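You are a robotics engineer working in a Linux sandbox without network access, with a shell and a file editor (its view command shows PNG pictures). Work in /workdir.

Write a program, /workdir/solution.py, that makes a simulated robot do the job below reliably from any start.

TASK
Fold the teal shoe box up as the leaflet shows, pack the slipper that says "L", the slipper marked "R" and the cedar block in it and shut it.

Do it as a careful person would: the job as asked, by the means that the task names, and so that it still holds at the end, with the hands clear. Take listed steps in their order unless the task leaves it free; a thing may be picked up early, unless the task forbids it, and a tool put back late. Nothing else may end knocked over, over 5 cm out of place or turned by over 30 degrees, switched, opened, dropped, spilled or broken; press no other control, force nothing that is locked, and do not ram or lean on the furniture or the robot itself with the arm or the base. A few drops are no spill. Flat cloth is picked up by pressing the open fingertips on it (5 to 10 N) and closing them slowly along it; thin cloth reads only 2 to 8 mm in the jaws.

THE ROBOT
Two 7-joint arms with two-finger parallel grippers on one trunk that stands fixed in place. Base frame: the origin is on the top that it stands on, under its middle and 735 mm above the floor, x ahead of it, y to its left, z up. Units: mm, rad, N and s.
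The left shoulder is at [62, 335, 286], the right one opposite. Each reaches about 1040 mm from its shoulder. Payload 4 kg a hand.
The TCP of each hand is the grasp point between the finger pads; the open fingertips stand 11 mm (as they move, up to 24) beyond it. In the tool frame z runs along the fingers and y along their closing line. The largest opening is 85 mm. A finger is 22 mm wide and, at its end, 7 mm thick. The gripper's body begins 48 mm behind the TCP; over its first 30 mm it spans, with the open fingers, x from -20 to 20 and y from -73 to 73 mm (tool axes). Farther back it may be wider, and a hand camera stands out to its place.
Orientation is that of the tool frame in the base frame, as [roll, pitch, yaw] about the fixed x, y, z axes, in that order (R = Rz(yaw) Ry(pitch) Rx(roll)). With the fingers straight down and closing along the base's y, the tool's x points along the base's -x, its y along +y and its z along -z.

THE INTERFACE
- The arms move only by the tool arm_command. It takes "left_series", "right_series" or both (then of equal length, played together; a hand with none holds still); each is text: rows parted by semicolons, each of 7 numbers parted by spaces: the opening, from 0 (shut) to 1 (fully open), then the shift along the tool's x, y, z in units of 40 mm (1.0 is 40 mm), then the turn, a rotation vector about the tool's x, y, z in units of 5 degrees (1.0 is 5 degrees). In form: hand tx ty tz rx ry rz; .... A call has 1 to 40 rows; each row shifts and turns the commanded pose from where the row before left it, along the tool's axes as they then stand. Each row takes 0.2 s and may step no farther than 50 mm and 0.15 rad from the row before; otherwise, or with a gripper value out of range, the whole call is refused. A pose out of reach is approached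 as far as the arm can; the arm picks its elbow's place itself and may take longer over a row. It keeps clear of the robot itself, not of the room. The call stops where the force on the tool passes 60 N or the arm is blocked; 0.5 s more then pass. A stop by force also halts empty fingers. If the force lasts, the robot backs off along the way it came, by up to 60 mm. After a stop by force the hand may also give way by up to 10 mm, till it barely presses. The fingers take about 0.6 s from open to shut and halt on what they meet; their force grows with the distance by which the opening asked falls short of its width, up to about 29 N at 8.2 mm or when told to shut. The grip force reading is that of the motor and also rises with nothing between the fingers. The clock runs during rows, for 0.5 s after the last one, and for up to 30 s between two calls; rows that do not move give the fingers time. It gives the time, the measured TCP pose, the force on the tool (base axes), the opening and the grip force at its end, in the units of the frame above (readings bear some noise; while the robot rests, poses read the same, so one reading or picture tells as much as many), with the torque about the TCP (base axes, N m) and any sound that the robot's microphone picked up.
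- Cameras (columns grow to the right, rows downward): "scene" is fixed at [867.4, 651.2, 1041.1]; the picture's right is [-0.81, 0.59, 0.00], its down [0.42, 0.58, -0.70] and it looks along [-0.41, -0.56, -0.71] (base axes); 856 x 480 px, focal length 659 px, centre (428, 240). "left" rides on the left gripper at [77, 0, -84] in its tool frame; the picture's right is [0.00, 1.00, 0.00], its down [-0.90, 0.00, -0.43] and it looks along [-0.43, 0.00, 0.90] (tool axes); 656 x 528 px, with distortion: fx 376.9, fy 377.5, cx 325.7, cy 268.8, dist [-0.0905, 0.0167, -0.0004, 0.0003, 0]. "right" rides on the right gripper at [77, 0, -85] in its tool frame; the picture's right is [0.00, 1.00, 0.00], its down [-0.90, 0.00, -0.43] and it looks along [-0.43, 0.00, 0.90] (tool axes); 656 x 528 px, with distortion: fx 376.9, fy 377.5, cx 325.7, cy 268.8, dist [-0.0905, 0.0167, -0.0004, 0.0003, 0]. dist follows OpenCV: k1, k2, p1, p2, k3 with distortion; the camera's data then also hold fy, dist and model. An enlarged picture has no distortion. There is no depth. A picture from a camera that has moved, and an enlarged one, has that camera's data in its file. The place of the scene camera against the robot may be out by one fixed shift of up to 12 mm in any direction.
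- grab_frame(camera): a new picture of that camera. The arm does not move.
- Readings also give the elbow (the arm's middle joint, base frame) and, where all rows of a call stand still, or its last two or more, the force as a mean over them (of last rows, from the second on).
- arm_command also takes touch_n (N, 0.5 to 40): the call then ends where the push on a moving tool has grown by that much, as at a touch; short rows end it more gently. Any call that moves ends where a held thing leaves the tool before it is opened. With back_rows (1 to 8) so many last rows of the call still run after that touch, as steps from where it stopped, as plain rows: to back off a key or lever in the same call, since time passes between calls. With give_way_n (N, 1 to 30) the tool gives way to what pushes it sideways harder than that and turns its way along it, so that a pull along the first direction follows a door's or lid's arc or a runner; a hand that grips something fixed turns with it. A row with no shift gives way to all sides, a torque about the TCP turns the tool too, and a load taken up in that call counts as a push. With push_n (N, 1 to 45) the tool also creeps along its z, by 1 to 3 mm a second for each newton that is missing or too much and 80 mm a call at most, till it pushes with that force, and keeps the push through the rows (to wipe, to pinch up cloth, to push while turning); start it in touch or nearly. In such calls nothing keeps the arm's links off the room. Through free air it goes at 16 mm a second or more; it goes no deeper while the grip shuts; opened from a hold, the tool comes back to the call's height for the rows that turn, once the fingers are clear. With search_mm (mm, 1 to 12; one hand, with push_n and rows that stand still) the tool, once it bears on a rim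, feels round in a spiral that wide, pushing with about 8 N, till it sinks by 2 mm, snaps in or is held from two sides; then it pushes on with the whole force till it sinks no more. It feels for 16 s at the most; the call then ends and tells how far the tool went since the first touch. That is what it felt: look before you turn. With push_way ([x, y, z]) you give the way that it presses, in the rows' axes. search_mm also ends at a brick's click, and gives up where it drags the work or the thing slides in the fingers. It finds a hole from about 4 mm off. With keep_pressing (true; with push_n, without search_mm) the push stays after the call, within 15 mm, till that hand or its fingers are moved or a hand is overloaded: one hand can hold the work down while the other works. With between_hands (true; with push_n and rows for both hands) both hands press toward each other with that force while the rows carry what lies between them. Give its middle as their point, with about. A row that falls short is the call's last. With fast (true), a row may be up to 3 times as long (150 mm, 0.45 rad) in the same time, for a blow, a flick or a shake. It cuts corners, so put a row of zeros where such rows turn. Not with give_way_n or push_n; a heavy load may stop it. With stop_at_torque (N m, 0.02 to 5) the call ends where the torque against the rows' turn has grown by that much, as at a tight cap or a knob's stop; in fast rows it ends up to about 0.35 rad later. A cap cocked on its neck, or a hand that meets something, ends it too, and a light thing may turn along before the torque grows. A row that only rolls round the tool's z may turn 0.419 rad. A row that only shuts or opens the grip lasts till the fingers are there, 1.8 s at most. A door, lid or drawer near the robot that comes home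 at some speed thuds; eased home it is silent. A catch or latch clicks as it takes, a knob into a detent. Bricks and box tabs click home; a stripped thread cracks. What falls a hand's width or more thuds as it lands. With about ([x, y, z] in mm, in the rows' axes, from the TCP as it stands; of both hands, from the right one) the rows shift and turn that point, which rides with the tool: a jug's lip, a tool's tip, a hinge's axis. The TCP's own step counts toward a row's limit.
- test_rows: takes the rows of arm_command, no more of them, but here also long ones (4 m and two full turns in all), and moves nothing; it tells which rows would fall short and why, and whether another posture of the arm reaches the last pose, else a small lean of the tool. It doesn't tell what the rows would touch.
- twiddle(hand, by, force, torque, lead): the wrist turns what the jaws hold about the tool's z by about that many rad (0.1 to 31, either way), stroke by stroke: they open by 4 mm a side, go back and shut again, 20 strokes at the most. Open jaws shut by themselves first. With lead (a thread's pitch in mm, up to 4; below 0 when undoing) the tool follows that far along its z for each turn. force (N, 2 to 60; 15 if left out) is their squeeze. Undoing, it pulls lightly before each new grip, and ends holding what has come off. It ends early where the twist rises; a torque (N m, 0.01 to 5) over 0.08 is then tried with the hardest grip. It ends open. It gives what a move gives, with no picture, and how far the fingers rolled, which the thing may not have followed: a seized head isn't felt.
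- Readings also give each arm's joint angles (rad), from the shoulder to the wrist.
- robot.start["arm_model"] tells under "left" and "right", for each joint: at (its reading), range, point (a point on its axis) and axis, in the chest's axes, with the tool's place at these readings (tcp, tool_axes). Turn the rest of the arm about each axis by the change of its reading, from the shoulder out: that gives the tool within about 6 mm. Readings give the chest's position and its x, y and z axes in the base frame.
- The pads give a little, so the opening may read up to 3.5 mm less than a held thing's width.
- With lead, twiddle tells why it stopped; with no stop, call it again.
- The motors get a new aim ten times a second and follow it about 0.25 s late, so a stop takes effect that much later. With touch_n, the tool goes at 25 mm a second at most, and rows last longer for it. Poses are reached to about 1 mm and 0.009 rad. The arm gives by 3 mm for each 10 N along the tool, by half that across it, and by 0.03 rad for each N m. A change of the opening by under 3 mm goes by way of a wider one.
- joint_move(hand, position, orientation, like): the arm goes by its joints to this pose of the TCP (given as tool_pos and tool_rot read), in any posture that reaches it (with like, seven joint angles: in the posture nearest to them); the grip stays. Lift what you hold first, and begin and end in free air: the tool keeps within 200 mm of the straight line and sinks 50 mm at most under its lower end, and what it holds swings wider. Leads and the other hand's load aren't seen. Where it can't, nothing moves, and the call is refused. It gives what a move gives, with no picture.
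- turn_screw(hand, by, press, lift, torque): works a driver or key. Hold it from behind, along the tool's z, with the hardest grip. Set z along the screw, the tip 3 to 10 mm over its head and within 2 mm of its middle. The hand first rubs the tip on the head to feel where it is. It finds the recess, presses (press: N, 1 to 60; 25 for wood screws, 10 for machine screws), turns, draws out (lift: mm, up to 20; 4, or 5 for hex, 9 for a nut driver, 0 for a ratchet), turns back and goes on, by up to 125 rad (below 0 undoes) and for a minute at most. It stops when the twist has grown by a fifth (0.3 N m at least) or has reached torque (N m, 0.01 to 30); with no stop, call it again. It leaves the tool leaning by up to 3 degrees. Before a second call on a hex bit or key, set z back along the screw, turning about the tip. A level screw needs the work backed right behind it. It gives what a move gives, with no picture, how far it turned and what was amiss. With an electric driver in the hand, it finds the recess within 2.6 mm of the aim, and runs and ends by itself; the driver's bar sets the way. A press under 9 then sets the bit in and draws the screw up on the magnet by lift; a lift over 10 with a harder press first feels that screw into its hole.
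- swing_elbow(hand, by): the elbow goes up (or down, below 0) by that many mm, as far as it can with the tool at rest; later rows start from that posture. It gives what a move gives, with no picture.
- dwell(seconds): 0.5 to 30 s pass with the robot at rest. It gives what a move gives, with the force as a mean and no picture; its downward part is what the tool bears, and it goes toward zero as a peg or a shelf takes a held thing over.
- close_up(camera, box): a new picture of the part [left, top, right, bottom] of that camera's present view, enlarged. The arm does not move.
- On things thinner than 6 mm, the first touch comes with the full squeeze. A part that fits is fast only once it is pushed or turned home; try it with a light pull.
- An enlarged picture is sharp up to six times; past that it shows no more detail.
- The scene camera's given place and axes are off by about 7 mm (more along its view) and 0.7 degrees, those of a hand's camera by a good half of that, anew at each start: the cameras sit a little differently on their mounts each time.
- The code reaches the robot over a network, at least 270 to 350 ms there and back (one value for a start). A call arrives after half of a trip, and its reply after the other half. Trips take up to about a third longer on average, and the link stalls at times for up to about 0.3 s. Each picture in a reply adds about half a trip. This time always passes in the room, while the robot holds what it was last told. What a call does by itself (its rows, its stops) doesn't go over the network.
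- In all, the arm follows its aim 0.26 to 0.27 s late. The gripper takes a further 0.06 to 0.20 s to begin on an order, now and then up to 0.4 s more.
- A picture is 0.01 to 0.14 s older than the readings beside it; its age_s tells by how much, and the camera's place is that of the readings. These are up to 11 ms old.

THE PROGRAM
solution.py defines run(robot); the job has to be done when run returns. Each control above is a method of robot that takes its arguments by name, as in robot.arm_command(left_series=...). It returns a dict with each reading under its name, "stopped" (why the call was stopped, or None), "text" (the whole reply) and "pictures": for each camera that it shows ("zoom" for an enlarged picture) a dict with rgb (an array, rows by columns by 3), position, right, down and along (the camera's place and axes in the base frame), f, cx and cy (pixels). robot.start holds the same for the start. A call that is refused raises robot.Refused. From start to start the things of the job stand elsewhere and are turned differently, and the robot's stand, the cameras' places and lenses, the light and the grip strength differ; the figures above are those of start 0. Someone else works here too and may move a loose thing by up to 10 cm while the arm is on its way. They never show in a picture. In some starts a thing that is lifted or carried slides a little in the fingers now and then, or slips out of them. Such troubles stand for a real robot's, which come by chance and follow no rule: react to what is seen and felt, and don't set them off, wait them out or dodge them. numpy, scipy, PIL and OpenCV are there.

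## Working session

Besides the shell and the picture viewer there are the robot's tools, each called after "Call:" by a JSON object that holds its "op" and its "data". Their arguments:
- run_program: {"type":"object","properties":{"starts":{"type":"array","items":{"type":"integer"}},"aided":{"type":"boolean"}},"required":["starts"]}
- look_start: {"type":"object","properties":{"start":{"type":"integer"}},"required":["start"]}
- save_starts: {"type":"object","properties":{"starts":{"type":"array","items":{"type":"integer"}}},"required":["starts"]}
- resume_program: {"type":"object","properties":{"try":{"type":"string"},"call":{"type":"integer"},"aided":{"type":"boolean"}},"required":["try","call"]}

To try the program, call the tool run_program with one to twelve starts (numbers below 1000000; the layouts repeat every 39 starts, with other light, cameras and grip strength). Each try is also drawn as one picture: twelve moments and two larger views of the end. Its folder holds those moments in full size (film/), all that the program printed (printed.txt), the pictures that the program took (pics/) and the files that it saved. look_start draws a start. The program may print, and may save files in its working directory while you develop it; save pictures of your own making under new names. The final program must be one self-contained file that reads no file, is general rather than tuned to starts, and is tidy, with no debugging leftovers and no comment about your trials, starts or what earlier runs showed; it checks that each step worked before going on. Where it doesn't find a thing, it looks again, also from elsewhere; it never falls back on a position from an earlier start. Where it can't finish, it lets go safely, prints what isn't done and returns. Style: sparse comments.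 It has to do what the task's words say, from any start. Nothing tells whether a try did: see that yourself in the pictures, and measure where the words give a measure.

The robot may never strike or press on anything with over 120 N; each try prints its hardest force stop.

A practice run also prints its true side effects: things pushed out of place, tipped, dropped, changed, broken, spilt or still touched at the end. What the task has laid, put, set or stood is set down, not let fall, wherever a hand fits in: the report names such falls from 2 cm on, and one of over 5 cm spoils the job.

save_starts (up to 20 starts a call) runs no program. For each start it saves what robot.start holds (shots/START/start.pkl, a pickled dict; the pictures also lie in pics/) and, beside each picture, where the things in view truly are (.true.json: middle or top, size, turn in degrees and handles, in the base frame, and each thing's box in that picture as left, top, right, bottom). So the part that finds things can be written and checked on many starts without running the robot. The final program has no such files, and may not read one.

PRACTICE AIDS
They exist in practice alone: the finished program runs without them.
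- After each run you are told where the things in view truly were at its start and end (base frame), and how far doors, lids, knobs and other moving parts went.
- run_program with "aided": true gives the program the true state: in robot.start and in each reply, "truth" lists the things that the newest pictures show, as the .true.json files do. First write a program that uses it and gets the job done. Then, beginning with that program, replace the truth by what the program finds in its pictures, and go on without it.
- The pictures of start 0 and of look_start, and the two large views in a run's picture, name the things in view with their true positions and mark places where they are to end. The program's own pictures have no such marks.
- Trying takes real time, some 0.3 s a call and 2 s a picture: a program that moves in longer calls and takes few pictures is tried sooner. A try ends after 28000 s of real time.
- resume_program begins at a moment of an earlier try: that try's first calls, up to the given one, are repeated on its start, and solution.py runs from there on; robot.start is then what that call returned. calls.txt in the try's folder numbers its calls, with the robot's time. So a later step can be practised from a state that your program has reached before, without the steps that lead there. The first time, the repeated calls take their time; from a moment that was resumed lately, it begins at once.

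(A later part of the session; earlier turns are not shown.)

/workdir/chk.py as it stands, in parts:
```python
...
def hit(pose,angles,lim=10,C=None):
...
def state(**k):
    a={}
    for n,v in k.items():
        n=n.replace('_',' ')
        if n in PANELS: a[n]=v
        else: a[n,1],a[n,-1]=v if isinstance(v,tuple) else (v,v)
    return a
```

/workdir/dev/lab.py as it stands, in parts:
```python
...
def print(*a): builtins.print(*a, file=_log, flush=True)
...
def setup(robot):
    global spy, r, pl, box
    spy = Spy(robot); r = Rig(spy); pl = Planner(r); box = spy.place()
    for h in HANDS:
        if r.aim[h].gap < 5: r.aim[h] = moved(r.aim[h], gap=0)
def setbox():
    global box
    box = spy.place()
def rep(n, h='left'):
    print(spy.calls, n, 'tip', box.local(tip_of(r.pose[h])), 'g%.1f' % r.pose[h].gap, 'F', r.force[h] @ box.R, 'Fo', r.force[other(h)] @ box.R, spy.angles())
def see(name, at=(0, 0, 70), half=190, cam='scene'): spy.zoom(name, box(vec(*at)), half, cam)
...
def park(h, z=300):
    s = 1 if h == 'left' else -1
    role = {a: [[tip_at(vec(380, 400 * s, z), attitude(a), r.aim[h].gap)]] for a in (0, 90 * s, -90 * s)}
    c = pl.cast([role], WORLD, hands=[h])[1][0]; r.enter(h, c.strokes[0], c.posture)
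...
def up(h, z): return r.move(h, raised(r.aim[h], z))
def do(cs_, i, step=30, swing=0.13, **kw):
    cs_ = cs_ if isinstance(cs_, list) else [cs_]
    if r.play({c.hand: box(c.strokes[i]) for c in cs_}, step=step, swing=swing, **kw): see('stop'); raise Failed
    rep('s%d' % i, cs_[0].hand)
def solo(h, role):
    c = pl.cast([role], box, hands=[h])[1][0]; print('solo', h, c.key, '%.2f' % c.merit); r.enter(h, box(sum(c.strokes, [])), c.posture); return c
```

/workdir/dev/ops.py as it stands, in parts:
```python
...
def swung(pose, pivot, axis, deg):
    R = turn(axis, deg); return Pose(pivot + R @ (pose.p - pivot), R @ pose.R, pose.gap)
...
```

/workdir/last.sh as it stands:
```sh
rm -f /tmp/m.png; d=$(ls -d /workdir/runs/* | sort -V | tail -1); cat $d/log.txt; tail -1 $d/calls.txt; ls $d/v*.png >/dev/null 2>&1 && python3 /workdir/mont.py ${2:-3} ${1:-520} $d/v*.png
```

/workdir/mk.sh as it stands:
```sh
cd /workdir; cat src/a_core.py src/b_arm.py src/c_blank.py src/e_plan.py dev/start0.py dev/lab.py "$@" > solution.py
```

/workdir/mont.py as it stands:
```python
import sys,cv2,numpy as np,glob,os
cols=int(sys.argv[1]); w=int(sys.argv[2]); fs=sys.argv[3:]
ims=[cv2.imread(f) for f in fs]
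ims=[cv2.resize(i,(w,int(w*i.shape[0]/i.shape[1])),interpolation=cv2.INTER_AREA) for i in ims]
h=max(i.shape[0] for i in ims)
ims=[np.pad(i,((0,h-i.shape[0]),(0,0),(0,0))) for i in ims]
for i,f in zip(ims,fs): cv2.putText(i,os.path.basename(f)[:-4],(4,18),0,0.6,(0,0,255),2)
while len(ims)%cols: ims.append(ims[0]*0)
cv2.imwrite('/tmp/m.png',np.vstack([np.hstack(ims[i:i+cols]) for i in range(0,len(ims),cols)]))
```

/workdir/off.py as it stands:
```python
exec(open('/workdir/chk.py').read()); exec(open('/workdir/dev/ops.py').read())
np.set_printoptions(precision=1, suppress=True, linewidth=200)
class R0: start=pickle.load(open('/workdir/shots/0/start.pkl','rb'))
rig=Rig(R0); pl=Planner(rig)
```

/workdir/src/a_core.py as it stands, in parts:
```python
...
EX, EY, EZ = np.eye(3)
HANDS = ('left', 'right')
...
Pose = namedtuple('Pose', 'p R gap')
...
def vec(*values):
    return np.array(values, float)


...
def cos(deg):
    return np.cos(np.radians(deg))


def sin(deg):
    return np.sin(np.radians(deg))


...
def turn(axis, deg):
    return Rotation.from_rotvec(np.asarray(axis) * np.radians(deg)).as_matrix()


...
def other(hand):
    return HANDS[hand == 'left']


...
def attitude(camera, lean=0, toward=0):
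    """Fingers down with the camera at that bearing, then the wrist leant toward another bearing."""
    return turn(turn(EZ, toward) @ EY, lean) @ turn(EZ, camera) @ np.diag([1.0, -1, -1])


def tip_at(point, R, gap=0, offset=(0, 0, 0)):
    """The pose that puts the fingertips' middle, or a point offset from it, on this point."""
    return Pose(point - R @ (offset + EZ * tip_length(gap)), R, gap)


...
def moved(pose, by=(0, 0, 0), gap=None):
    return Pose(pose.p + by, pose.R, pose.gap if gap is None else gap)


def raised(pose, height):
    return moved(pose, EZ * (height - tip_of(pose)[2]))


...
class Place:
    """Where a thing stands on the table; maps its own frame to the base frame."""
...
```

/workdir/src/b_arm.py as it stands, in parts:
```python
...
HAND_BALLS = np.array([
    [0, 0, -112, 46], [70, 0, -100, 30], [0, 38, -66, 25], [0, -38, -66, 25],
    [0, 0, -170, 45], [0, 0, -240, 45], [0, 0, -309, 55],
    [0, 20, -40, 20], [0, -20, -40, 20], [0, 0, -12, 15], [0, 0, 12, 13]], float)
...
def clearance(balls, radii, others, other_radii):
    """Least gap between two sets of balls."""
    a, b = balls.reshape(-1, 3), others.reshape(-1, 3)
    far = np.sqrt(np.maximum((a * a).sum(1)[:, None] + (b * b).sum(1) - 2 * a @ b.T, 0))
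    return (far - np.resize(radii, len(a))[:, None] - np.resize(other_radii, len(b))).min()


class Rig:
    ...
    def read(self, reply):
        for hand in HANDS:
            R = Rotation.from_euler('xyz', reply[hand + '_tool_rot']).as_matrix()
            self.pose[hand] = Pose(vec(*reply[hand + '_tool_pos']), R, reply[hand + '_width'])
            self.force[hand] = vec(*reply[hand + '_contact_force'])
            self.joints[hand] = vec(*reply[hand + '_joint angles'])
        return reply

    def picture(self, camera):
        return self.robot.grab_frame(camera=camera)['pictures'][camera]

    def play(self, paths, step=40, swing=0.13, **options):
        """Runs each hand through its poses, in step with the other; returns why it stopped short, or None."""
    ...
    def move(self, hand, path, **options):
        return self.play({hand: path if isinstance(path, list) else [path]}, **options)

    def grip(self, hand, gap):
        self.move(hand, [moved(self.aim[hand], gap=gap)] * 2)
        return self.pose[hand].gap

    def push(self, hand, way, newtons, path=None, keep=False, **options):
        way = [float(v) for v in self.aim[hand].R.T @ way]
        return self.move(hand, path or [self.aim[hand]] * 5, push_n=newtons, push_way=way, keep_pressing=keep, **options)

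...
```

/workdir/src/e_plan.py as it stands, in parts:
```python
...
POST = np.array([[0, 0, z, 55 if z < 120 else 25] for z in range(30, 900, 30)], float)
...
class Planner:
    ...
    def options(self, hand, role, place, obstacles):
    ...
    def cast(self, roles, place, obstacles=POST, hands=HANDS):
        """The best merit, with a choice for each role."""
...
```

Call:
{"op": "resume_program", "data": {"try": "028_start14", "call": 107, "aided": true}}

```text
start 14: the program crashed; ended at 288 s after 26 calls; force stops 0; side effects: sandal box right back ear is still touched; picture: runs/031_start14/film.png
truly, at the start (base frame, mm): teal shoe box middle [280.0, -57.0, 2.0], turned 103.0 degrees; slipper middle [218.0, 381.0, 25.0], turned 21.0 degrees; teal shoe box inside top [276.0, -58.0, 3.0], turned 103.0 degrees; slipper middle [250.0, 293.0, 25.0], turned 18.0 degrees; cedar block middle [361.0, 383.0, 17.0], turned -66.0 degrees; teal shoe box right front ear middle [356.0, 103.0, 2.0], turned to -0.0 degrees (shut 90.0, open 0.0); teal shoe box front wall middle [388.0, -32.0, 2.0], turned to 0.0 degrees (shut 90.0, open 0.0); teal shoe box right outer wall middle [248.0, 84.0, 2.0], turned to 0.0 degrees (shut 90.0, open 0.0); teal shoe box right wall top middle [239.0, 123.0, 2.0], turned to 0.0 degrees (shut 90.0, open 0.0); teal shoe box right inner wall middle [230.0, 162.0, 2.0], turned to 0.0 degrees (shut 90.0, open 0.0); teal shoe box left front ear middle [418.0, -168.0, 2.0], turned to -0.0 degrees (shut 90.0, open 0.0); teal shoe box right back ear middle [143.0, 54.0, 2.0], turned to 0.0 degrees (shut 90.0, open 0.0); teal shoe box back wall middle [172.0, -82.0, 2.0], turned to -0.0 degrees (shut 90.0, open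 0.0); teal shoe box left outer wall middle [313.0, -198.0, 2.0], turned to 0.0 degrees (shut 90.0, open 0.0); teal shoe box left wall top middle [322.0, -237.0, 2.0], turned to 0.0 degrees (shut 90.0, open 0.0); teal shoe box left back ear middle [205.0, -217.0, 2.0], turned to 0.0 degrees (shut 90.0, open 0.0)
truly, at the end (base frame, mm): teal shoe box middle [358.0, -88.0, 2.0], turned 90.0 degrees; slipper middle [218.0, 381.0, 25.0], turned 21.0 degrees; teal shoe box inside top [354.0, -88.0, 3.0], turned 90.0 degrees; slipper middle [250.0, 293.0, 25.0], turned 18.0 degrees; cedar block middle [361.0, 383.0, 17.0], turned -66.0 degrees; teal shoe box right back ear middle [317.0, 17.0, 36.0], turned to 89.6 degrees (shut 90.0, open 0.0); teal shoe box right outer wall middle [357.0, 56.0, 9.0], turned to 11.0 degrees (shut 90.0, open 0.0); teal shoe box right front ear middle [399.0, 19.0, 38.0], turned to 86.2 degrees (shut 90.0, open 0.0); teal shoe box right inner wall middle [357.0, 94.0, 58.0], turned to 6.9 degrees (shut 90.0, open 0.0); teal shoe box right wall top middle [357.0, 92.0, 19.0], turned to 70.6 degrees (shut 90.0, open 0.0); teal shoe box left wall top middle [359.0, -193.0, 75.0], turned to 84.5 degrees (shut 90.0, open 0.0); teal shoe box left inner wall middle [359.0, -190.0, 39.0], turned to 94.9 degrees (shut 90.0, open 0.0); teal shoe box back wall middle [285.0, -89.0, 38.0], turned to 90.5 degrees (shut 90.0, open 0.0); teal shoe box front wall middle [434.0, -88.0, 38.0], turned to 87.9 degrees (shut 90.0, open 0.0); teal shoe box left outer wall middle [359.0, -197.0, 38.0], turned to 89.6 degrees (shut 90.0, open 0.0); teal shoe box left front ear middle [401.0, -193.0, 38.0], turned to 89.6 degrees (shut 90.0, open 0.0)
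truly, parts that move: teal shoe box right front ear turns from 90 (shut) to 0 (open) degrees: -0 at the start, -0 to 86.2 on the way, 86.2 at the end; teal shoe box front wall turns from 90 (shut) to 0 (open) degrees: 0 at the start, 0 to 88 on the way, 87.9 at the end; teal shoe box right outer wall turns from 90 (shut) to 0 (open) degrees: 0 at the start, 0 to 11 on the way, 11 at the end; teal shoe box right wall top turns from 90 (shut) to 0 (open) degrees: 0 at the start, 0 to 70.6 on the way, 70.6 at the end; teal shoe box right inner wall turns from 90 (shut) to 0 (open) degrees: 0 at the start, 0 to 6.9 on the way, 6.9 at the end; teal shoe box left front ear turns from 90 (shut) to 0 (open) degrees: -0 at the start, -0 to 90.1 on the way, 89.6 at the end; teal shoe box right back ear turns from 90 (shut) to 0 (open) degrees: 0 at the start, 0 to 90.4 on the way, 89.6 at the end; teal shoe box back wall turns from 90 (shut) to 0 (open) degrees: -0 at the start, -0 to 90.5 on the way, 90.5 at the end
Traceback (most recent call last):
  File "solution.py", line 652, in run
    mv(h, tip_at(vec(5, -30, 120), attitude(0), 85)); see('slot', (38, 103, 3), 25, 'right'); see('tab', (38, 184, 94), 25, 'right')
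                                                                                              ~~~^^^^^^^^^^^^^^^^^^^^^^^^^^^^^^^^^^^
  File "solution.py", line 485, in see
    def see(name, at=(0, 0, 70), half=190, cam='scene'): spy.zoom(name, box(vec(*at)), half, cam)
                                                         ~~~~~~~~^^^^^^^^^^^^^^^^^^^^^^^^^^^^^^^^
  File "solution.py", line 473, in zoom
    r = s.close_up(camera=cam, box=[int(max(0, u - k)), int(max(0, v - k)), int(min(W, u + k)), int(min(H, v + k))])
  File "solution.py", line 454, in call
    r = s.note(getattr(s.r, name)(**kw)); s.calls += 1
               ~~~~~~~~~~~~~~~~~~^^^^^^
Refused: -232 is not a number from 0 to 656
```

```bash
cd /workdir && sh last.sh 450 3
```

```text
2 low tip [  -1.8 -102.9   18.3] g14.5 F [0.5 2.5 4.2] Fo [-0.3  1.8 13.5] box [359, -88, 2] a1 t0 bw=90 fw=88 lfe=90 liw=124 low=90 lwt=49 rbe=90 rfe=86 riw=7 row=11 rwt=71
5 9.5 tip [  -3.5 -104.9   16.8] g11.6 F [ 0.7 -2.8 -0.1] Fo [ 0.9  1.8 13.8] box [359, -88, 2] a1 t0 liw=123 lwt=54
8 7 tip [  -2.8 -105.4   11.6] g10.3 F [ 0.1 -4.5 11.4] Fo [ 1.   1.8 13.1] box [359, -88, 2] a1 t0 liw=121 lwt=57
9 3 tip [  -2.5 -105.2   11. ] g10.3 F [ 0.  -3.9 17.6] Fo [ 0.7  2.  14.3] box [359, -88, 2] a1 t0 liw=120 lwt=59
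   >> 10 arm_command ['stopped in row 2 (right hand): the held thing left the tool; the commanded pose is now the measured one']
10 0 tip [  -1.4 -105.5   10.2] g9.9 F [ 0.4 -3.5  2.4] Fo [-0.2  2.6 15.2] box [359, -88, 2] a1 t0 liw=114 lwt=66
   >> 11 arm_command ['heard: click, click']
11 -3 tip [  -0.5 -105.4    7.9] g9.6 F [-3.7 -5.3 26.4] Fo [ 1.5  1.4 16. ] box [359, -88, 2] a1 t0 liw=99 lwt=81
12 -6 tip [  -0.3 -105.4    7. ] g10.0 F [-6.1 -4.5 34.5] Fo [ 0.2  2.5 16. ] box [359, -88, 2] a1 t0 liw=94 lwt=86
18 open tip [  -2.3 -104.2   35.5] g40.4 F [0.3 0.3 0.4] Fo [ 1.2  2.  15.7] box [358, -88, 2] a0 t0 liw=95 lwt=85
21 clear tip [  -0.7 -106.6  159.3] g40.4 F [ 0.5 -0.3 -0.2] Fo [ 0.9  1.4 15.5] box [358, -88, 2] a0 t0 llw=1 lwt=84
132 287.2 s grab_frame
```

View /tmp/m.png

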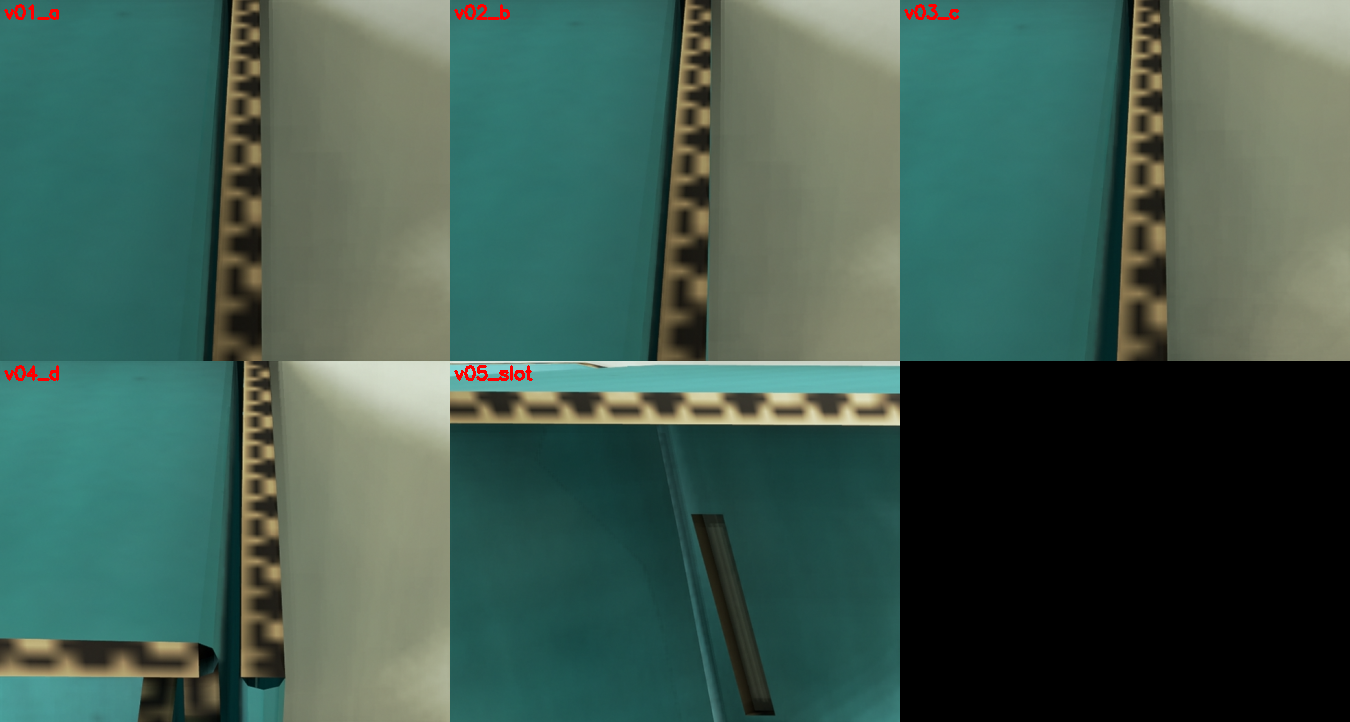

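```bash
cd /workdir
cat >> dev/ops.py <<'E'
def roll_role(s, x=0):
    role = {}
    for fw in (0, 10):
        def at(y, z, tilt, gap, lean=fw):
            R = turn(EY, lean) @ attitude(0, tilt, 90 * s); out = np.sign(R[1, 1] * s)
            return tip_at(vec(x, s * y, z), R, gap, (0, out * gap / 2, 0))
        role[fw] = [[at(260, 130, 40, 85)], [at(255, 85, 40, 85), at(192, 6, 40, 85)],
            [at(175, 6, 40, 85)] + [at(108 + 65 * cos(a) + 2 * sin(a), 65 * sin(a) - 3, 40 - a / 18, 85) for a in range(20, 91, 10)],
            [at(110, 62, 35, g) for g in (77, 70, 62, 56)] + [at(110, 54, 25, 54), at(110, 45, 12, 50), at(110, 40, 5, 44), at(110, 36, 0, 36)] + [at(110, 35, 0, g) for g in (30, 24, 19)] + [at(111, 17, 0, 15, 15)],
            [at(109.75, 16, 0, 9.5, 15)] * 3, [at(109.75, -7, 0, 9.5, 15)] * 2, [at(109.75, 16, 0, 9.5, 15)]]
    return role
def roll(h, s):
    c = solo(h, roll_role(s))
    for i, st in enumerate((25, 6, 5, 3, 2, 5), 1): do(c, i, st, 0.07)
    return c
def sides(h, s):
    roll(h, s); r.grip(h, 0); r.push(h, -EZ, 15, keep=True); setbox()
    o = other(h); r.grip(o, 30); r.move(o, [moved(r.aim[o], -r.aim[o].R[:, 2] * 60 + EZ * 30), raised(r.aim[o], 170)]); rep('off', o); setbox()
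    roll(o, -s)
    for k in HANDS: r.grip(k, 40)
    r.play({k: [raised(r.aim[k], 170)] for k in HANDS}); rep('done'); setbox(); see('sides', half=260)
HINGE = vec(-74, 0, 74.5)
def lid_axes(e): return vec(-cos(e), 0, sin(e)), vec(sin(e), 0, cos(e))
def flap_role(e, top=65):
    role = {}
    for lean in (-15, 0):
        for cam in (90, -90):
            C = HINGE + 145 * lid_axes(e - 6)[0]; R = attitude(cam, lean, 0)
            g = Pose(C - R[:, 2] * 55, R, 85)
            turned = [swung(moved(g, gap=0), C, EY, a) for a in np.linspace(0, top - lean, 7)]
            rest = moved(swung(g, C, EY, 15 - lean), gap=0)
            role[lean, cam] = [[moved(g, EZ * 60)], [g], turned + [rest], [moved(rest, -rest.R[:, 2] * 70, 60)]]
    return role
def wing_pose(s, e, a, gap, beta=30, along=106, out=44):
    u, n = lid_axes(e); w = s * EY * cos(a) + n * sin(a)
    z = -(u * cos(beta) + w * sin(beta)); x = w * cos(beta) - u * sin(beta)
    return Pose(HINGE + s * 97.5 * EY + along * u + out * w - 12 * z, np.array([x, np.cross(z, x), z]).T, gap)
def wing_role(s, e, last=130):
    g = wing_pose(s, 85, 0, 0)
    corner = lambda k: 116 * (lid_axes(k)[0] - lid_axes(85)[0])
    first = moved(g, corner(e) + EX * 10, 85)
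    end = wing_pose(s, last, 94, 0)
    return {0: [[moved(first, -first.R[:, 2] * 80)], [first] + [moved(g, corner(k) + EX * 36, 85) for k in np.linspace(e, 80, 4)] + [moved(g, EX * gap * .45, gap) for gap in (70, 55, 40, 25, 10)],
        [wing_pose(s, 85, a, 0) for a in range(0, 96, 19)], [wing_pose(s, k, 94, 0) for k in np.linspace(90, last, 6)], [moved(end, -end.R[:, 2] * 50 + EZ * 10, 30)]]}
def flap(e):
    c, = cast(flap_role(e)); do(c, 1); see('f0', (-120, 0, 150), 220); r.grip(c.hand, 0); rep('pinch', c.hand); do(c, 2, 20, .1); r.grip(c.hand, 60); do(c, 3); see('f1', (-120, 0, 150), 220); setbox()
def grips(gap): r.play({h: [moved(r.aim[h], gap=gap)] * 2 for h in HANDS}); rep('grips')
def wings(e):
    cs_ = cast(wing_role(1, e), wing_role(-1, e)); do(cs_, 1, 15); see('w0', (-50, 0, 150), 220); grips(0)
    do(cs_, 2, 15, .1); see('w1', (-50, 0, 150), 220); do(cs_, 3, 10, .06); see('w2', (0, 0, 100), 220); grips(30); do(cs_, 4); see('w3', (0, 0, 100), 220); setbox()
E
cat > /tmp/t.py <<'E'
exec(open('/workdir/off.py').read())
st=lambda e,a,f: state(front=90,back=90,front_ear=90,back_ear=90,outer=90,top=90,inner=90,lid=e-90,wing=a,flap=f)
w=wing_role(1,46)[0]
print(hit(w[1][0],st(46,0,58))); print(hit(w[2][0],st(85,0,58))); print(hit(w[2][-1],st(85,95,58))); print(hit(w[3][-1],st(130,94,58)))
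for x in (280,320,360,400):
    row=[]
    for y in (-250,-170,-90,0,100):
        P=Place(x,y,0)
        row.append('%5.2f/%5.2f/%5.2f '%(pl.cast([flap_role(46)],P)[0],pl.cast([wing_role(1,46),wing_role(-1,46)],P)[0],pl.cast([wing_role(1,46,115),wing_role(-1,46,115)],P)[0]))
    print(x,*row)
E
python3 /tmp/t.py
```

```text
wing+1/tip:-2 wing+1/pad:-2
flap/link:-0 flap/palm:-2 wing+1/tip:-2 wing+1/pad:-2
flap/link:1 flap/palm:-1 wing+1/tip:-2 wing+1/pad:-2
280  0.25/-9.00/-9.00   0.29/-9.00/-9.00   0.27/-9.00/-9.00   0.07/-1.64/-1.59   0.25/-9.00/-9.00 
320  0.16/-9.00/-9.00   0.28/-9.00/-9.00   0.27/-9.00/-9.00   0.27/-9.00/-1.59   0.28/-9.00/-9.00 
360  0.25/-9.00/-9.00   0.28/-9.00/-9.00   0.29/-9.00/-9.00   0.27/-9.00/-9.00   0.28/-9.00/-9.00 
400  0.27/-9.00/-9.00   0.27/-9.00/-9.00   0.28/-9.00/-9.00   0.28/-9.00/-9.00   0.26/-9.00/-9.00 
```

```bash
cd /workdir && cat >> dev/ops.py <<'E'
def wing_role(s, e, last=128, mid=100, beta=33):
    g = wing_pose(s, mid, 0, 0, beta); end = wing_pose(s, last, 94, 0, beta); role = {}
    for lean in (0, 12):
        over = lambda k, dx: tip_at(HINGE + 116 * lid_axes(k)[0] + vec(dx, 142 * s, -20), attitude(90 * s, lean, 0), 85)
        role[lean] = [[moved(over(e, 15), EZ * 80)], [over(e, 15)] + [over(k, 40) for k in np.linspace(e, 90, 4)] + [moved(g, EX * gap * .45, gap) for gap in (70, 55, 40, 25, 10)],
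            [wing_pose(s, mid, a, 0, beta) for a in range(0, 96, 19)], [wing_pose(s, k, 94, 0, beta) for k in np.linspace(mid, last, 6)], [moved(end, -end.R[:, 2] * 50 + EZ * 10, 30)]]
    return role
E
sed -i '/^w=/d;/^print(hit/d' /tmp/t.py; python3 /tmp/t.py
```

```text
280  0.25/-9.00/-9.00   0.29/-9.00/-9.00   0.27/-9.00/-9.00   0.07/-0.05/ 0.17   0.25/-9.00/-9.00 
320  0.16/-9.00/-9.00   0.28/-9.00/-0.22   0.27/-0.35/-0.03   0.27/-0.21/ 0.04   0.28/-0.39/-0.05 
360  0.25/-9.00/-9.00   0.28/-9.00/-9.00   0.29/-9.00/-0.25   0.27/-0.46/-0.12   0.28/-9.00/-0.27 
400  0.27/-9.00/-9.00   0.27/-9.00/-9.00   0.28/-9.00/-9.00   0.28/-9.00/-0.33   0.26/-9.00/-9.00 
```

```bash
cd /workdir && cat >> dev/ops.py <<'E'
def wing_role(s, e, mid=97, beta=15):
    role = {}
    for beta in (15, 5):
      for lean in (0, 12):
        at = lambda a, gap=0: wing_pose(s, mid, a, gap, beta, 104, 46); g = at(0); end = at(70)
        over = lambda k, dx: tip_at(HINGE + 116 * lid_axes(k)[0] + vec(dx, 144 * s, -20), attitude(90 * s, lean, 0), 85)
        turns = (0, 20, 40, 60, 85, 110, 135, 105, 70, 70, 70, 70) if s > 0 else (0, 20, 40, 50, 50, 50, 50, 70, 100, 135, 105, 70)
        role[beta, lean] = [[moved(over(e, 15), EZ * 80)], [over(e, 15)] + [over(k, 40) for k in np.linspace(e, 90, 4)] + [moved(g, EX * gap * .45, gap) for gap in (70, 55, 40, 25, 10)],
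            [at(a) for a in turns], [moved(end, -end.R[:, 2] * 30 + end.R[:, 0] * 50, 30)]]
    return role
def wings(e):
    cs_ = cast(wing_role(1, e), wing_role(-1, e)); do(cs_, 1, 15); see('w0', (-50, 0, 150), 220); grips(0)
    do(cs_, 2, 15, .12); see('w1', (-50, 0, 150), 220); grips(30); do(cs_, 3); setbox()
def lid_e():
    for h in HANDS: up(h, 310)
    park('right'); park('left'); see('look', (-50, 0, 150), 220); rep('lid' in spy.fresh); setbox()
    return 90 + spy.truth['lid']['now']
E
sed -i 's#/%5.2f .%(pl.cast(\[flap_role(46)\],P)\[0\],\(.*\),pl.cast(\[wing_role(1,46,115).*# '"'"'%(pl.cast([flap_role(46)],P)[0],\1))#' /tmp/t.py; python3 /tmp/t.py
cat > dev/e9.py <<'E'
def run(robot):
    setup(robot); r.aim['left'] = moved(r.aim['left'], -EZ * 4); sides('right', -1); wings(lid_e()); flap(lid_e()); lid_e()
E
sh mk.sh dev/ops.py dev/e9.py
```

```text
280  0.25/-9.00   0.29/-9.00   0.27/-1.18   0.07/-0.37   0.25/-1.27 
320  0.16/-0.37   0.28/-0.38   0.27/-0.37   0.27/-0.37   0.28/-0.37 
360  0.25/-0.37   0.28/-0.37   0.29/-0.37   0.27/-0.37   0.28/-0.37 
400  0.27/-0.37   0.27/-0.37   0.28/-0.37   0.28/-0.37   0.26/-0.37 
```

Call:
{"op": "resume_program", "data": {"try": "028_start14", "call": 93, "aided": true}}

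```text
start 14: the program crashed; ended at 294 s after 21 calls; force stops 1, the hardest at 63 N; side effects: sandal box right side is still touched; sandal box right inner is still touched; sandal box left side is still touched; sandal box left roll is still touched; sandal box left inner is still touched; picture: runs/032_start14/film.png
truly, at the start (base frame, mm): teal shoe box middle [280.0, -57.0, 2.0], turned 103.0 degrees; slipper middle [218.0, 381.0, 25.0], turned 21.0 degrees; teal shoe box inside top [276.0, -58.0, 3.0], turned 103.0 degrees; slipper middle [250.0, 293.0, 25.0], turned 18.0 degrees; cedar block middle [361.0, 383.0, 17.0], turned -66.0 degrees; teal shoe box right front ear middle [356.0, 103.0, 2.0], turned to -0.0 degrees (shut 90.0, open 0.0); teal shoe box front wall middle [388.0, -32.0, 2.0], turned to 0.0 degrees (shut 90.0, open 0.0); teal shoe box right outer wall middle [248.0, 84.0, 2.0], turned to 0.0 degrees (shut 90.0, open 0.0); teal shoe box right wall top middle [239.0, 123.0, 2.0], turned to 0.0 degrees (shut 90.0, open 0.0); teal shoe box right inner wall middle [230.0, 162.0, 2.0], turned to 0.0 degrees (shut 90.0, open 0.0); teal shoe box left front ear middle [418.0, -168.0, 2.0], turned to -0.0 degrees (shut 90.0, open 0.0); teal shoe box right back ear middle [143.0, 54.0, 2.0], turned to 0.0 degrees (shut 90.0, open 0.0); teal shoe box back wall middle [172.0, -82.0, 2.0], turned to -0.0 degrees (shut 90.0, open 0.0); teal shoe box left outer wall middle [313.0, -198.0, 2.0], turned to 0.0 degrees (shut 90.0, open 0.0); teal shoe box left wall top middle [322.0, -237.0, 2.0], turned to 0.0 degrees (shut 90.0, open 0.0); teal shoe box left back ear middle [205.0, -217.0, 2.0], turned to 0.0 degrees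 (shut 90.0, open 0.0)
truly, at the end (base frame, mm): teal shoe box middle [361.0, -89.0, 2.0], turned 91.0 degrees; slipper middle [218.0, 381.0, 25.0], turned 21.0 degrees; cedar block middle [361.0, 383.0, 17.0], turned -66.0 degrees; teal shoe box left outer wall middle [363.0, -197.0, 38.0], turned to 90.0 degrees (shut 90.0, open 0.0); teal shoe box left inner wall middle [363.0, -190.0, 40.0], turned to 99.7 degrees (shut 90.0, open 0.0); teal shoe box right wall top middle [359.0, 17.0, 74.0], turned to 93.0 degrees (shut 90.0, open 0.0); teal shoe box right inner wall middle [359.0, 4.0, 40.0], turned to 71.1 degrees (shut 90.0, open 0.0); teal shoe box right outer wall middle [359.0, 20.0, 38.0], turned to 89.2 degrees (shut 90.0, open 0.0); teal shoe box left front ear middle [404.0, -193.0, 38.0], turned to 89.7 degrees (shut 90.0, open 0.0); teal shoe box right front ear middle [401.0, 17.0, 38.0], turned to 89.6 degrees (shut 90.0, open 0.0); teal shoe box left wall top middle [363.0, -193.0, 75.0], turned to 80.6 degrees (shut 90.0, open 0.0); teal shoe box right back ear middle [316.0, 16.0, 39.0], turned to 89.6 degrees (shut 90.0, open 0.0); teal shoe box front wall middle [436.0, -87.0, 38.0], turned to 87.9 degrees (shut 90.0, open 0.0); teal shoe box back wall middle [284.0, -90.0, 38.0], turned to 85.7 degrees (shut 90.0, open 0.0); teal shoe box right lid wing middle [225.0, 34.0, 124.0], turned to 0.1 degrees (shut 90.0, open 0.0); teal shoe box left lid wing middle [229.0, -216.0, 125.0], turned to 1.1 degrees (shut 90.0, open 0.0)
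truly, parts that move: teal shoe box right front ear turns from 90 (shut) to 0 (open) degrees: -0 at the start, -0 to 110.6 on the way, 89.6 at the end; teal shoe box front wall turns from 90 (shut) to 0 (open) degrees: 0 at the start, 0 to 90.6 on the way, 87.9 at the end; teal shoe box right outer wall turns from 90 (shut) to 0 (open) degrees: 0 at the start, 0 to 89.7 on the way, 89.2 at the end; teal shoe box right wall top turns from 90 (shut) to 0 (open) degrees: 0 at the start, 0 to 155.4 on the way, 93 at the end; teal shoe box right inner wall turns from 90 (shut) to 0 (open) degrees: 0 at the start, 0 to 71.1 on the way, 71.1 at the end; teal shoe box left front ear turns from 90 (shut) to 0 (open) degrees: -0 at the start, -0 to 90.1 on the way, 89.7 at the end; teal shoe box right back ear turns from 90 (shut) to 0 (open) degrees: 0 at the start, 0 to 91 on the way, 89.6 at the end; teal shoe box back wall turns from 90 (shut) to 0 (open) degrees: -0 at the start, -0 to 89.9 on the way, 85.7 at the end
Traceback (most recent call last):
  File "solution.py", line 718, in run
    setup(robot); r.aim['left'] = moved(r.aim['left'], -EZ * 4); sides('right', -1); wings(lid_e()); flap(lid_e()); lid_e()
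                                                                 ~~~~~^^^^^^^^^^^^^
  File "solution.py", line 661, in sides
    roll(o, -s)
    ~~~~^^^^^^^
  File "solution.py", line 656, in roll
    for i, st in enumerate((25, 6, 5, 3, 2, 5), 1): do(c, i, st, 0.07)
                                                    ~~^^^^^^^^^^^^^^^^
  File "solution.py", line 504, in do
    if r.play({c.hand: box(c.strokes[i]) for c in cs_}, step=step, swing=swing, **kw): see('stop'); raise Failed
                                                                                                    ^^^^^^^^^^^^
<run_path>.Failed
```

```bash
cd /workdir && sh last.sh 400 4
```

```text
solo right 0 0.29
3 s1 tip [   1.1 -160.1   33.5] g85.2 F [ 0.3 -0.  -0.3] Fo [ 1.8  1.7 16.5] box [360, -87, 2] a1 t0 bw=89 fw=88 lbe=87 lfe=86 liw=68 llw=1 low=17 lwt=10 l=-44 rbe=90 rfe=86 riw=7 row=11 rwt=71
4 s2 tip [  0.1 -75.4  86.8] g85.2 F [ 0.2 -1.7 -1. ] Fo [ 0.5  2.2 13.9] box [360, -87, 2] a1 t0 lbe=90 lfe=90 liw=78 low=88
   >> 5 arm_command ['stopped in row 23 (right hand): the held thing left the tool; the commanded pose is now the measured one']
5 s3 tip [   0.5 -100.7   27.4] g16.0 F [-1.2  0.4 -1.6] Fo [ 0.7  3.  14.4] box [360, -86, 2] a1 t0 bw=90 liw=126 low=90 lwt=44 rbe=91
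   >> 6 arm_command ['stopped in row 7 (right hand): the held thing left the tool; the commanded pose is now the measured one']
6 s4 tip [   2.1 -103.9   21.1] g9.5 F [-0.8 -1.4  0.1] Fo [ 1.   1.8 14. ] box [361, -86, 2] a2 t0 liw=122 lwt=58
   >> 7 arm_command ['heard: click, click']
7 s5 tip [   3.1 -104.2    8.6] g9.5 F [-3.2  0.6 36.8] Fo [ 0.6  2.  13.6] box [361, -86, 2] a2 t0 liw=100 lwt=80
8 s6 tip [   1.  -106.1   14.2] g9.5 F [-1.9  0.   0. ] Fo [ 0.5  2.4 14.2] box [360, -88, 4] a1 t1 rbe=90
12 off tip [-34.4 107.3 165.2] g29.7 F [ 0.7  0.3 -0.3] Fo [-0.1 -3.4 16.1] box [360, -89, 2] a1 t0 bw=84 rbe=88
solo left 0 0.29
15 s1 tip [ -0.5 159.1  34.6] g85.2 F [ 0.2 -0.5  0.3] Fo [-2.3 -3.  14.1] box [360, -88, 2] a1 t0 
16 s2 tip [ 0.3 76.4 87.4] g85.2 F [-0.6  1.6 -0.5] Fo [-2.3 -4.2 13.1] box [361, -88, 2] a1 t0 rbe=89 rfe=90 riw=8 row=88 rwt=81
17 s3 tip [  0.3 100.1  37.5] g21.5 F [-8.1  5.7 42.2] Fo [-1.7 -3.4 13.9] box [361, -88, 2] a1 t0 lwt=81 rbe=90 riw=64 row=90 rwt=98
18 s4 tip [  0.4 100.3  37.5] g21.5 F [-7.9  2.5 41.7] Fo [-2.4 -2.7 14.9] box [361, -88, 2] a1 t0 
   >> 19 arm_command ['stopped in row 6 (left hand): the force on the tool passed its limit at 63 N (the readings are from after the stop); the commanded pose is now the measured one']
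114 293.2 s close_up
```

View /tmp/m.png

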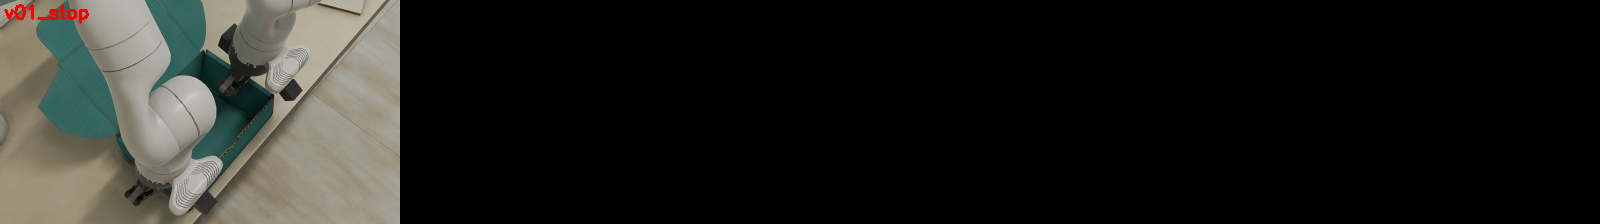

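```bash
cd /workdir && cat >> dev/ops.py <<'E'
def roll_role(s, x=0):
    role = {}
    for fw in (0, 10):
        def at(y, z, tilt, gap, lean=fw):
            R = turn(EY, lean) @ attitude(0, tilt, 90 * s); out = np.sign(R[1, 1] * s)
            return tip_at(vec(x, s * y, z), R, gap, (0, out * gap / 2, 0))
        role[fw] = [[at(260, 130, 40, 85)], [at(255, 85, 40, 85), at(192, 6, 40, 85)],
            [at(175, 6, 40, 85)] + [at(108 + 65 * cos(a) + 2 * sin(a), 65 * sin(a) - 3, 40 - a / 18, 85) for a in range(20, 91, 10)],
            [at(110, 62, 35, g) for g in (77, 70, 62, 56)] + [at(110, 54, 25, 54), at(110, 45, 12, 52), at(110, 36, 0, 50, 12), at(115, 23, -8, 48, 15)],
            [at(115 - 5 * t, 23 - t, 8 * t - 8, 48 - 42 * t, 15) for t in np.linspace(0, 1, 13)] + [at(105, 22, 0, 0, 15)] * 2,
            [at(112, 22, 0, 14, 15)] * 2 + [at(112, 16, 0, 14, 15)] + [at(109.75, 16, 0, 9.5, 15)] * 3, [at(109.75, -7, 0, 9.5, 15)] * 2, [at(109.75, 12, 0, 9.5, 15)]]
    return role
def roll(h, s):
    c = solo(h, roll_role(s))
    for i, st in enumerate((25, 6, 5, 3, 3, 2, 5), 1): do(c, i, st, 0.07)
    return c
E
cat > /tmp/t2.py <<'E'
exec(open('/workdir/off.py').read())
P=Place(360,-90,0)
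a=pl.options('left',wing_role(1,46),P,POST); b=pl.options('right',wing_role(-1,46),P,POST)
print([(c.key,round(c.merit,2)) for c in a+b])
for p,q in zip(a[0].strokes[2],b[0].strokes[2]):
    f=lambda p:p.p+HAND_BALLS[:,:3]@p.R.T
    print(round(clearance(f(p),HAND_BALLS[:,3],f(q),HAND_BALLS[:,3])),end=' ')
E
python3 /tmp/t2.py; sh mk.sh dev/ops.py dev/e9.py
```

```text
[((15, 0), np.float64(0.28)), ((15, 12), np.float64(0.27)), ((5, 0), np.float64(0.25)), ((5, 12), np.float64(0.24)), ((15, 12), np.float64(0.27)), ((5, 12), np.float64(0.25)), ((15, 0), np.float64(0.21)), ((5, 0), np.float64(0.18))]
259 243 198 159 126 102 57 80 84 31 80 119 
```

Call:
{"op": "resume_program", "data": {"try": "028_start14", "call": 93, "aided": true}}

```text
start 14: the program ran to its end; ended at 389 s after 63 calls; force stops 0; side effects: none; picture: runs/033_start14/film.png
truly, at the start (base frame, mm): teal shoe box middle [280.0, -57.0, 2.0], turned 103.0 degrees; slipper middle [218.0, 381.0, 25.0], turned 21.0 degrees; teal shoe box inside top [276.0, -58.0, 3.0], turned 103.0 degrees; slipper middle [250.0, 293.0, 25.0], turned 18.0 degrees; cedar block middle [361.0, 383.0, 17.0], turned -66.0 degrees; teal shoe box right front ear middle [356.0, 103.0, 2.0], turned to -0.0 degrees (shut 90.0, open 0.0); teal shoe box front wall middle [388.0, -32.0, 2.0], turned to 0.0 degrees (shut 90.0, open 0.0); teal shoe box right outer wall middle [248.0, 84.0, 2.0], turned to 0.0 degrees (shut 90.0, open 0.0); teal shoe box right wall top middle [239.0, 123.0, 2.0], turned to 0.0 degrees (shut 90.0, open 0.0); teal shoe box right inner wall middle [230.0, 162.0, 2.0], turned to 0.0 degrees (shut 90.0, open 0.0); teal shoe box left front ear middle [418.0, -168.0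, 2.0], turned to -0.0 degrees (shut 90.0, open 0.0); teal shoe box right back ear middle [143.0, 54.0, 2.0], turned to 0.0 degrees (shut 90.0, open 0.0); teal shoe box back wall middle [172.0, -82.0, 2.0], turned to -0.0 degrees (shut 90.0, open 0.0); teal shoe box left outer wall middle [313.0, -198.0, 2.0], turned to 0.0 degrees (shut 90.0, open 0.0); teal shoe box left wall top middle [322.0, -237.0, 2.0], turned to 0.0 degrees (shut 90.0, open 0.0); teal shoe box left back ear middle [205.0, -217.0, 2.0], turned to 0.0 degrees (shut 90.0, open 0.0)
truly, at the end (base frame, mm): teal shoe box middle [426.0, -99.0, 2.0], turned 84.0 degrees; slipper middle [218.0, 381.0, 25.0], turned 21.0 degrees; teal shoe box inside top [422.0, -99.0, 3.0], turned 84.0 degrees; slipper middle [250.0, 293.0, 25.0], turned 18.0 degrees; cedar block middle [361.0, 383.0, 17.0], turned -66.0 degrees; teal shoe box left lid wing middle [283.0, -209.0, 129.0], turned to 0.7 degrees (shut 90.0, open 0.0); teal shoe box left wall top middle [414.0, -204.0, 75.0], turned to 86.8 degrees (shut 90.0, open 0.0); white work board middle [276.0, 352.0, 4.0], turned -70.0 degrees; teal shoe box left outer wall middle [414.0, -207.0, 38.0], turned to 89.6 degrees (shut 90.0, open 0.0); teal shoe box left inner wall middle [415.0, -200.0, 39.0], turned to 92.6 degrees (shut 90.0, open 0.0); teal shoe box left front ear middle [455.0, -208.0, 38.0], turned to 89.6 degrees (shut 90.0, open 0.0); teal shoe box tuck flap middle [226.0, -77.0, 204.0], turned to -1.3 degrees (shut 90.0, open 0.0); teal shoe box lid middle [298.0, -85.0, 128.0], turned to -38.1 degrees (shut 90.0, open 0.0); teal shoe box right lid wing middle [311.0, 39.0, 129.0], turned to 0.6 degrees (shut 90.0, open 0.0); teal shoe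 box back wall middle [349.0, -90.0, 38.0], turned to 85.4 degrees (shut 90.0, open 0.0); teal shoe box front wall middle [501.0, -107.0, 38.0], turned to 87.7 degrees (shut 90.0, open 0.0)
truly, parts that move: teal shoe box right front ear turns from 90 (shut) to 0 (open) degrees: -0 at the start, -0 to 90 on the way, 89.6 at the end; teal shoe box front wall turns from 90 (shut) to 0 (open) degrees: 0 at the start, 0 to 88.2 on the way, 87.7 at the end; teal shoe box right outer wall turns from 90 (shut) to 0 (open) degrees: 0 at the start, 0 to 90.3 on the way, 89.6 at the end; teal shoe box right wall top turns from 90 (shut) to 0 (open) degrees: 0 at the start, 0 to 98.9 on the way, 93.7 at the end; teal shoe box right inner wall turns from 90 (shut) to 0 (open) degrees: 0 at the start, 0 to 107.9 on the way, 85.8 at the end; teal shoe box left front ear turns from 90 (shut) to 0 (open) degrees: -0 at the start, -0 to 90.1 on the way, 89.6 at the end; teal shoe box right back ear turns from 90 (shut) to 0 (open) degrees: 0 at the start, 0 to 91.9 on the way, 89.6 at the end; teal shoe box back wall turns from 90 (shut) to 0 (open) degrees: -0 at the start, -0 to 90.1 on the way, 85.4 at the end
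```

```bash
cd /workdir && sh last.sh 400 4 | grep -v "left the tool"
```

```text
solo right 0 0.29
3 s1 tip [   1.2 -159.4   34.1] g85.2 F [-0.2 -0.1  0.6] Fo [ 1.9  1.8 16.4] box [360, -87, 2] a1 t0 bw=89 fw=88 lbe=87 lfe=86 liw=68 llw=1 low=17 lwt=10 l=-44 rbe=90 rfe=86 riw=7 row=11 rwt=71
4 s2 tip [ -0.2 -75.7  87.1] g85.2 F [ 0.6 -1.7 -1.3] Fo [ 0.5  2.1 13.9] box [360, -87, 2] a1 t0 lbe=90 lfe=90 liw=77 low=88
5 s3 tip [  0.2 -93.9  23.7] g47.8 F [ 1.6 -3.3  1. ] Fo [ 0.7  1.3 14.3] box [361, -86, 2] a2 t0 liw=131 low=90 lwt=22 rbe=91
6 s4 tip [  -0.7 -105.4   21. ] g8.9 F [-0.4  0.2 -1.3] Fo [ 0.8  1.1 13.2] box [360, -87, 2] a1 t0 bw=90 liw=123 lwt=56 rbe=90
7 s5 tip [  -1.6 -105.    15.5] g10.8 F [ 0.2 -0.7  0.8] Fo [ 0.6  1.8 15.9] box [360, -88, 2] a1 t0 liw=122
   >> 9 arm_command ['heard: click, click']
9 s6 tip [   0.8 -105.4    7.4] g9.9 F [-8.  -3.  40.1] Fo [ 2.   2.3 15. ] box [360, -88, 2] a1 t0 liw=93 lwt=88
10 s7 tip [  -0.3 -105.8   11.3] g9.4 F [-1.1  0.7 -2.5] Fo [ 0.8  2.  15.9] box [360, -88, 3] a1 t1 lwt=87
14 off tip [-34.4 106.6 165.7] g30.0 F [ 0.1 -0.4  0.2] Fo [ 0.7  0.4 15.7] box [361, -87, 2] a1 t0 bw=85 lwt=88 l=-43 rbe=88
solo left 0 0.29
17 s1 tip [ -0.3 160.2  33.4] g85.1 F [ 0.4  0.8 -0.6] Fo [-2.5 -0.9 12.1] box [360, -87, 2] a1 t0 
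18 s2 tip [ 0.4 76.3 86.7] g85.1 F [ 0.3  0.8 -0.3] Fo [-5.2 -0.3 18.8] box [361, -87, 2] a1 t0 rbe=89 rfe=89 riw=8 row=87 rwt=81
19 s3 tip [ 1.2 91.5 25.2] g49.7 F [-0.5  4.5 10.4] Fo [-6.5 -1.7 14.8] box [361, -87, 2] a1 t0 rbe=92 rfe=90 riw=50 row=90 rwt=99
20 s4 tip [  0.4 105.3  24.8] g9.4 F [0.5 1.3 3.8] Fo [-2.3  1.2 15.1] box [361, -87, 2] a1 t0 rbe=90 riw=108 rwt=72
   >> 21 arm_command ['heard: click, click']
21 s5 tip [ -0.6 105.3  16.5] g9.4 F [-0.1  2.6  0.7] Fo [-3.5 -1.8 16. ] box [361, -87, 2] a1 t0 riw=96 rwt=84
22 s6 tip [  2.2 104.3   7. ] g9.7 F [-6.4  7.3 31.8] Fo [-1.3 -2.2 17.8] box [362, -88, 2] a1 t0 riw=86 rwt=94
23 s7 tip [ -0.3 104.3  10.9] g9.7 F [ 1.  -0.2 -0.8] Fo [-1.4 -1.8 12.3] box [361, -88, 3] a1 t1 riw=87
26 done tip [ -0.6 105.8 171.8] g40.3 F [ 0.1 -0.4  1.4] Fo [0.6 0.7 0.2] box [361, -87, 2] a1 t0 lwt=87 riw=86
34 True tip [ 28.2 487.1 299.6] g40.3 F [ 0.3  0.3 -0.6] Fo [-0.7  1.  -0.6] box [361, -87, 2] a1 t0 l=-42 tf=-1
cast -0.37 [('left', (5, 0), 0.26), ('right', (5, 12), 0.25)] 0.1s
37 s1 tip [-59.1 142.8 165.8] g10.2 F [-0.1 -0.4 -0.7] Fo [-0.8  0.5 -0.1] box [425, -99, 2] a-6 t0 l=-36 rlw=1
39 grips tip [-58.3 142.6 165.7] g0.0 F [-0.2 -0.3  0.4] Fo [-0.2 -0.3  0.1] box [425, -99, 2] a-6 t0 
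41 s2 tip [-21.5 113.7 159.8] g0.0 F [ 0.3 -0.3  0.1] Fo [ 0.3 -1.   1.3] box [425, -99, 2] a-6 t0 
43 grips tip [-21.3 113.7 160.8] g30.0 F [-0.5 -0.7 -0.3] Fo [-0.9  0.   0.3] box [425, -99, 2] a-6 t0 
44 s3 tip [ 28.8 129.8 179.6] g30.0 F [-0.1 -0.2  0.5] Fo [-0.3 -0.3 -0.5] box [425, -99, 2] a-6 t0 
49 True tip [-95.8 492.6 299.8] g30.0 F [ 0.4 -0.5  0. ] Fo [0.7 0.1 0.2] box [425, -99, 2] a-6 t0 
cast 0.23 [('right', (0, 90), 0.23)] 0.0s
52 s1 tip [-170.9   -0.2  226.4] g85.3 F [ 0.  -0.2  0.3] Fo [ 0.4  0.3 -0.1] box [426, -99, 2] a-6 t0 l=-38
54 pinch tip [-171.    -0.1  213.2] g0.1 F [-0.2 -0.  -0.3] Fo [-0.2  0.2  0.1] box [426, -99, 2] a-6 t0 
55 s2 tip [-161.3   -0.9  212.3] g0.1 F [ 0.2  0.1 -0.4] Fo [-0.8  0.8  0. ] box [426, -99, 2] a-6 t0 
57 s3 tip [-143.9   -0.6  284.4] g60.4 F [-0.5  0.8 -0.4] Fo [ 0.8 -0.5  0.4] box [426, -99, 2] a-6 t0 
63 True tip [-97.8 491.3 299.6] g30.0 F [-0.3 -0.7  0.1] Fo [ 0.6  1.1 -0.4] box [426, -99, 2] a-6 t0 
156 389.0 s close_up
```

View /tmp/m.png

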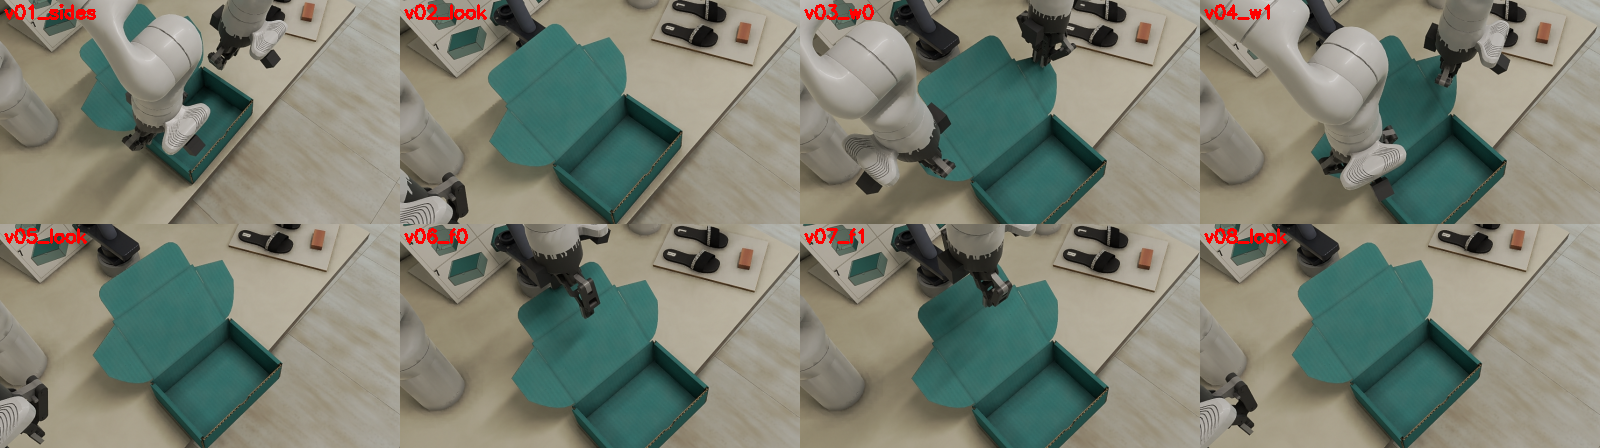

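```bash
cd /workdir
cat > dev/e9.py <<'E'
import pickle
def run(robot):
    setup(robot); h = 'left'; global box
    print(spy.slippers, spy.truth['cedar block'])
    t = spy.slippers[0]; box = Place(*t['centre'][:2], t['yaw'])
    for i, (p, R) in enumerate(((vec(-40, 30, 130), attitude(0, -25, 0)), (vec(0, -70, 75), attitude(-90, 30, -90)), (vec(110, 0, 75), attitude(0, 30, 0)))):
        solo(h, {0: [[tip_at(p + (60 * EX if i == 0 else 0) * 0, R, 85)]]}); pic = r.picture(h); pickle.dump((pic, spy.slippers), open('p%d.pkl' % i, 'wb')); cv2.imwrite('v%d.png' % i, pic['rgb'][:, :, ::-1])
E
sh mk.sh dev/ops.py dev/e9.py
```

```text
(no output)
```

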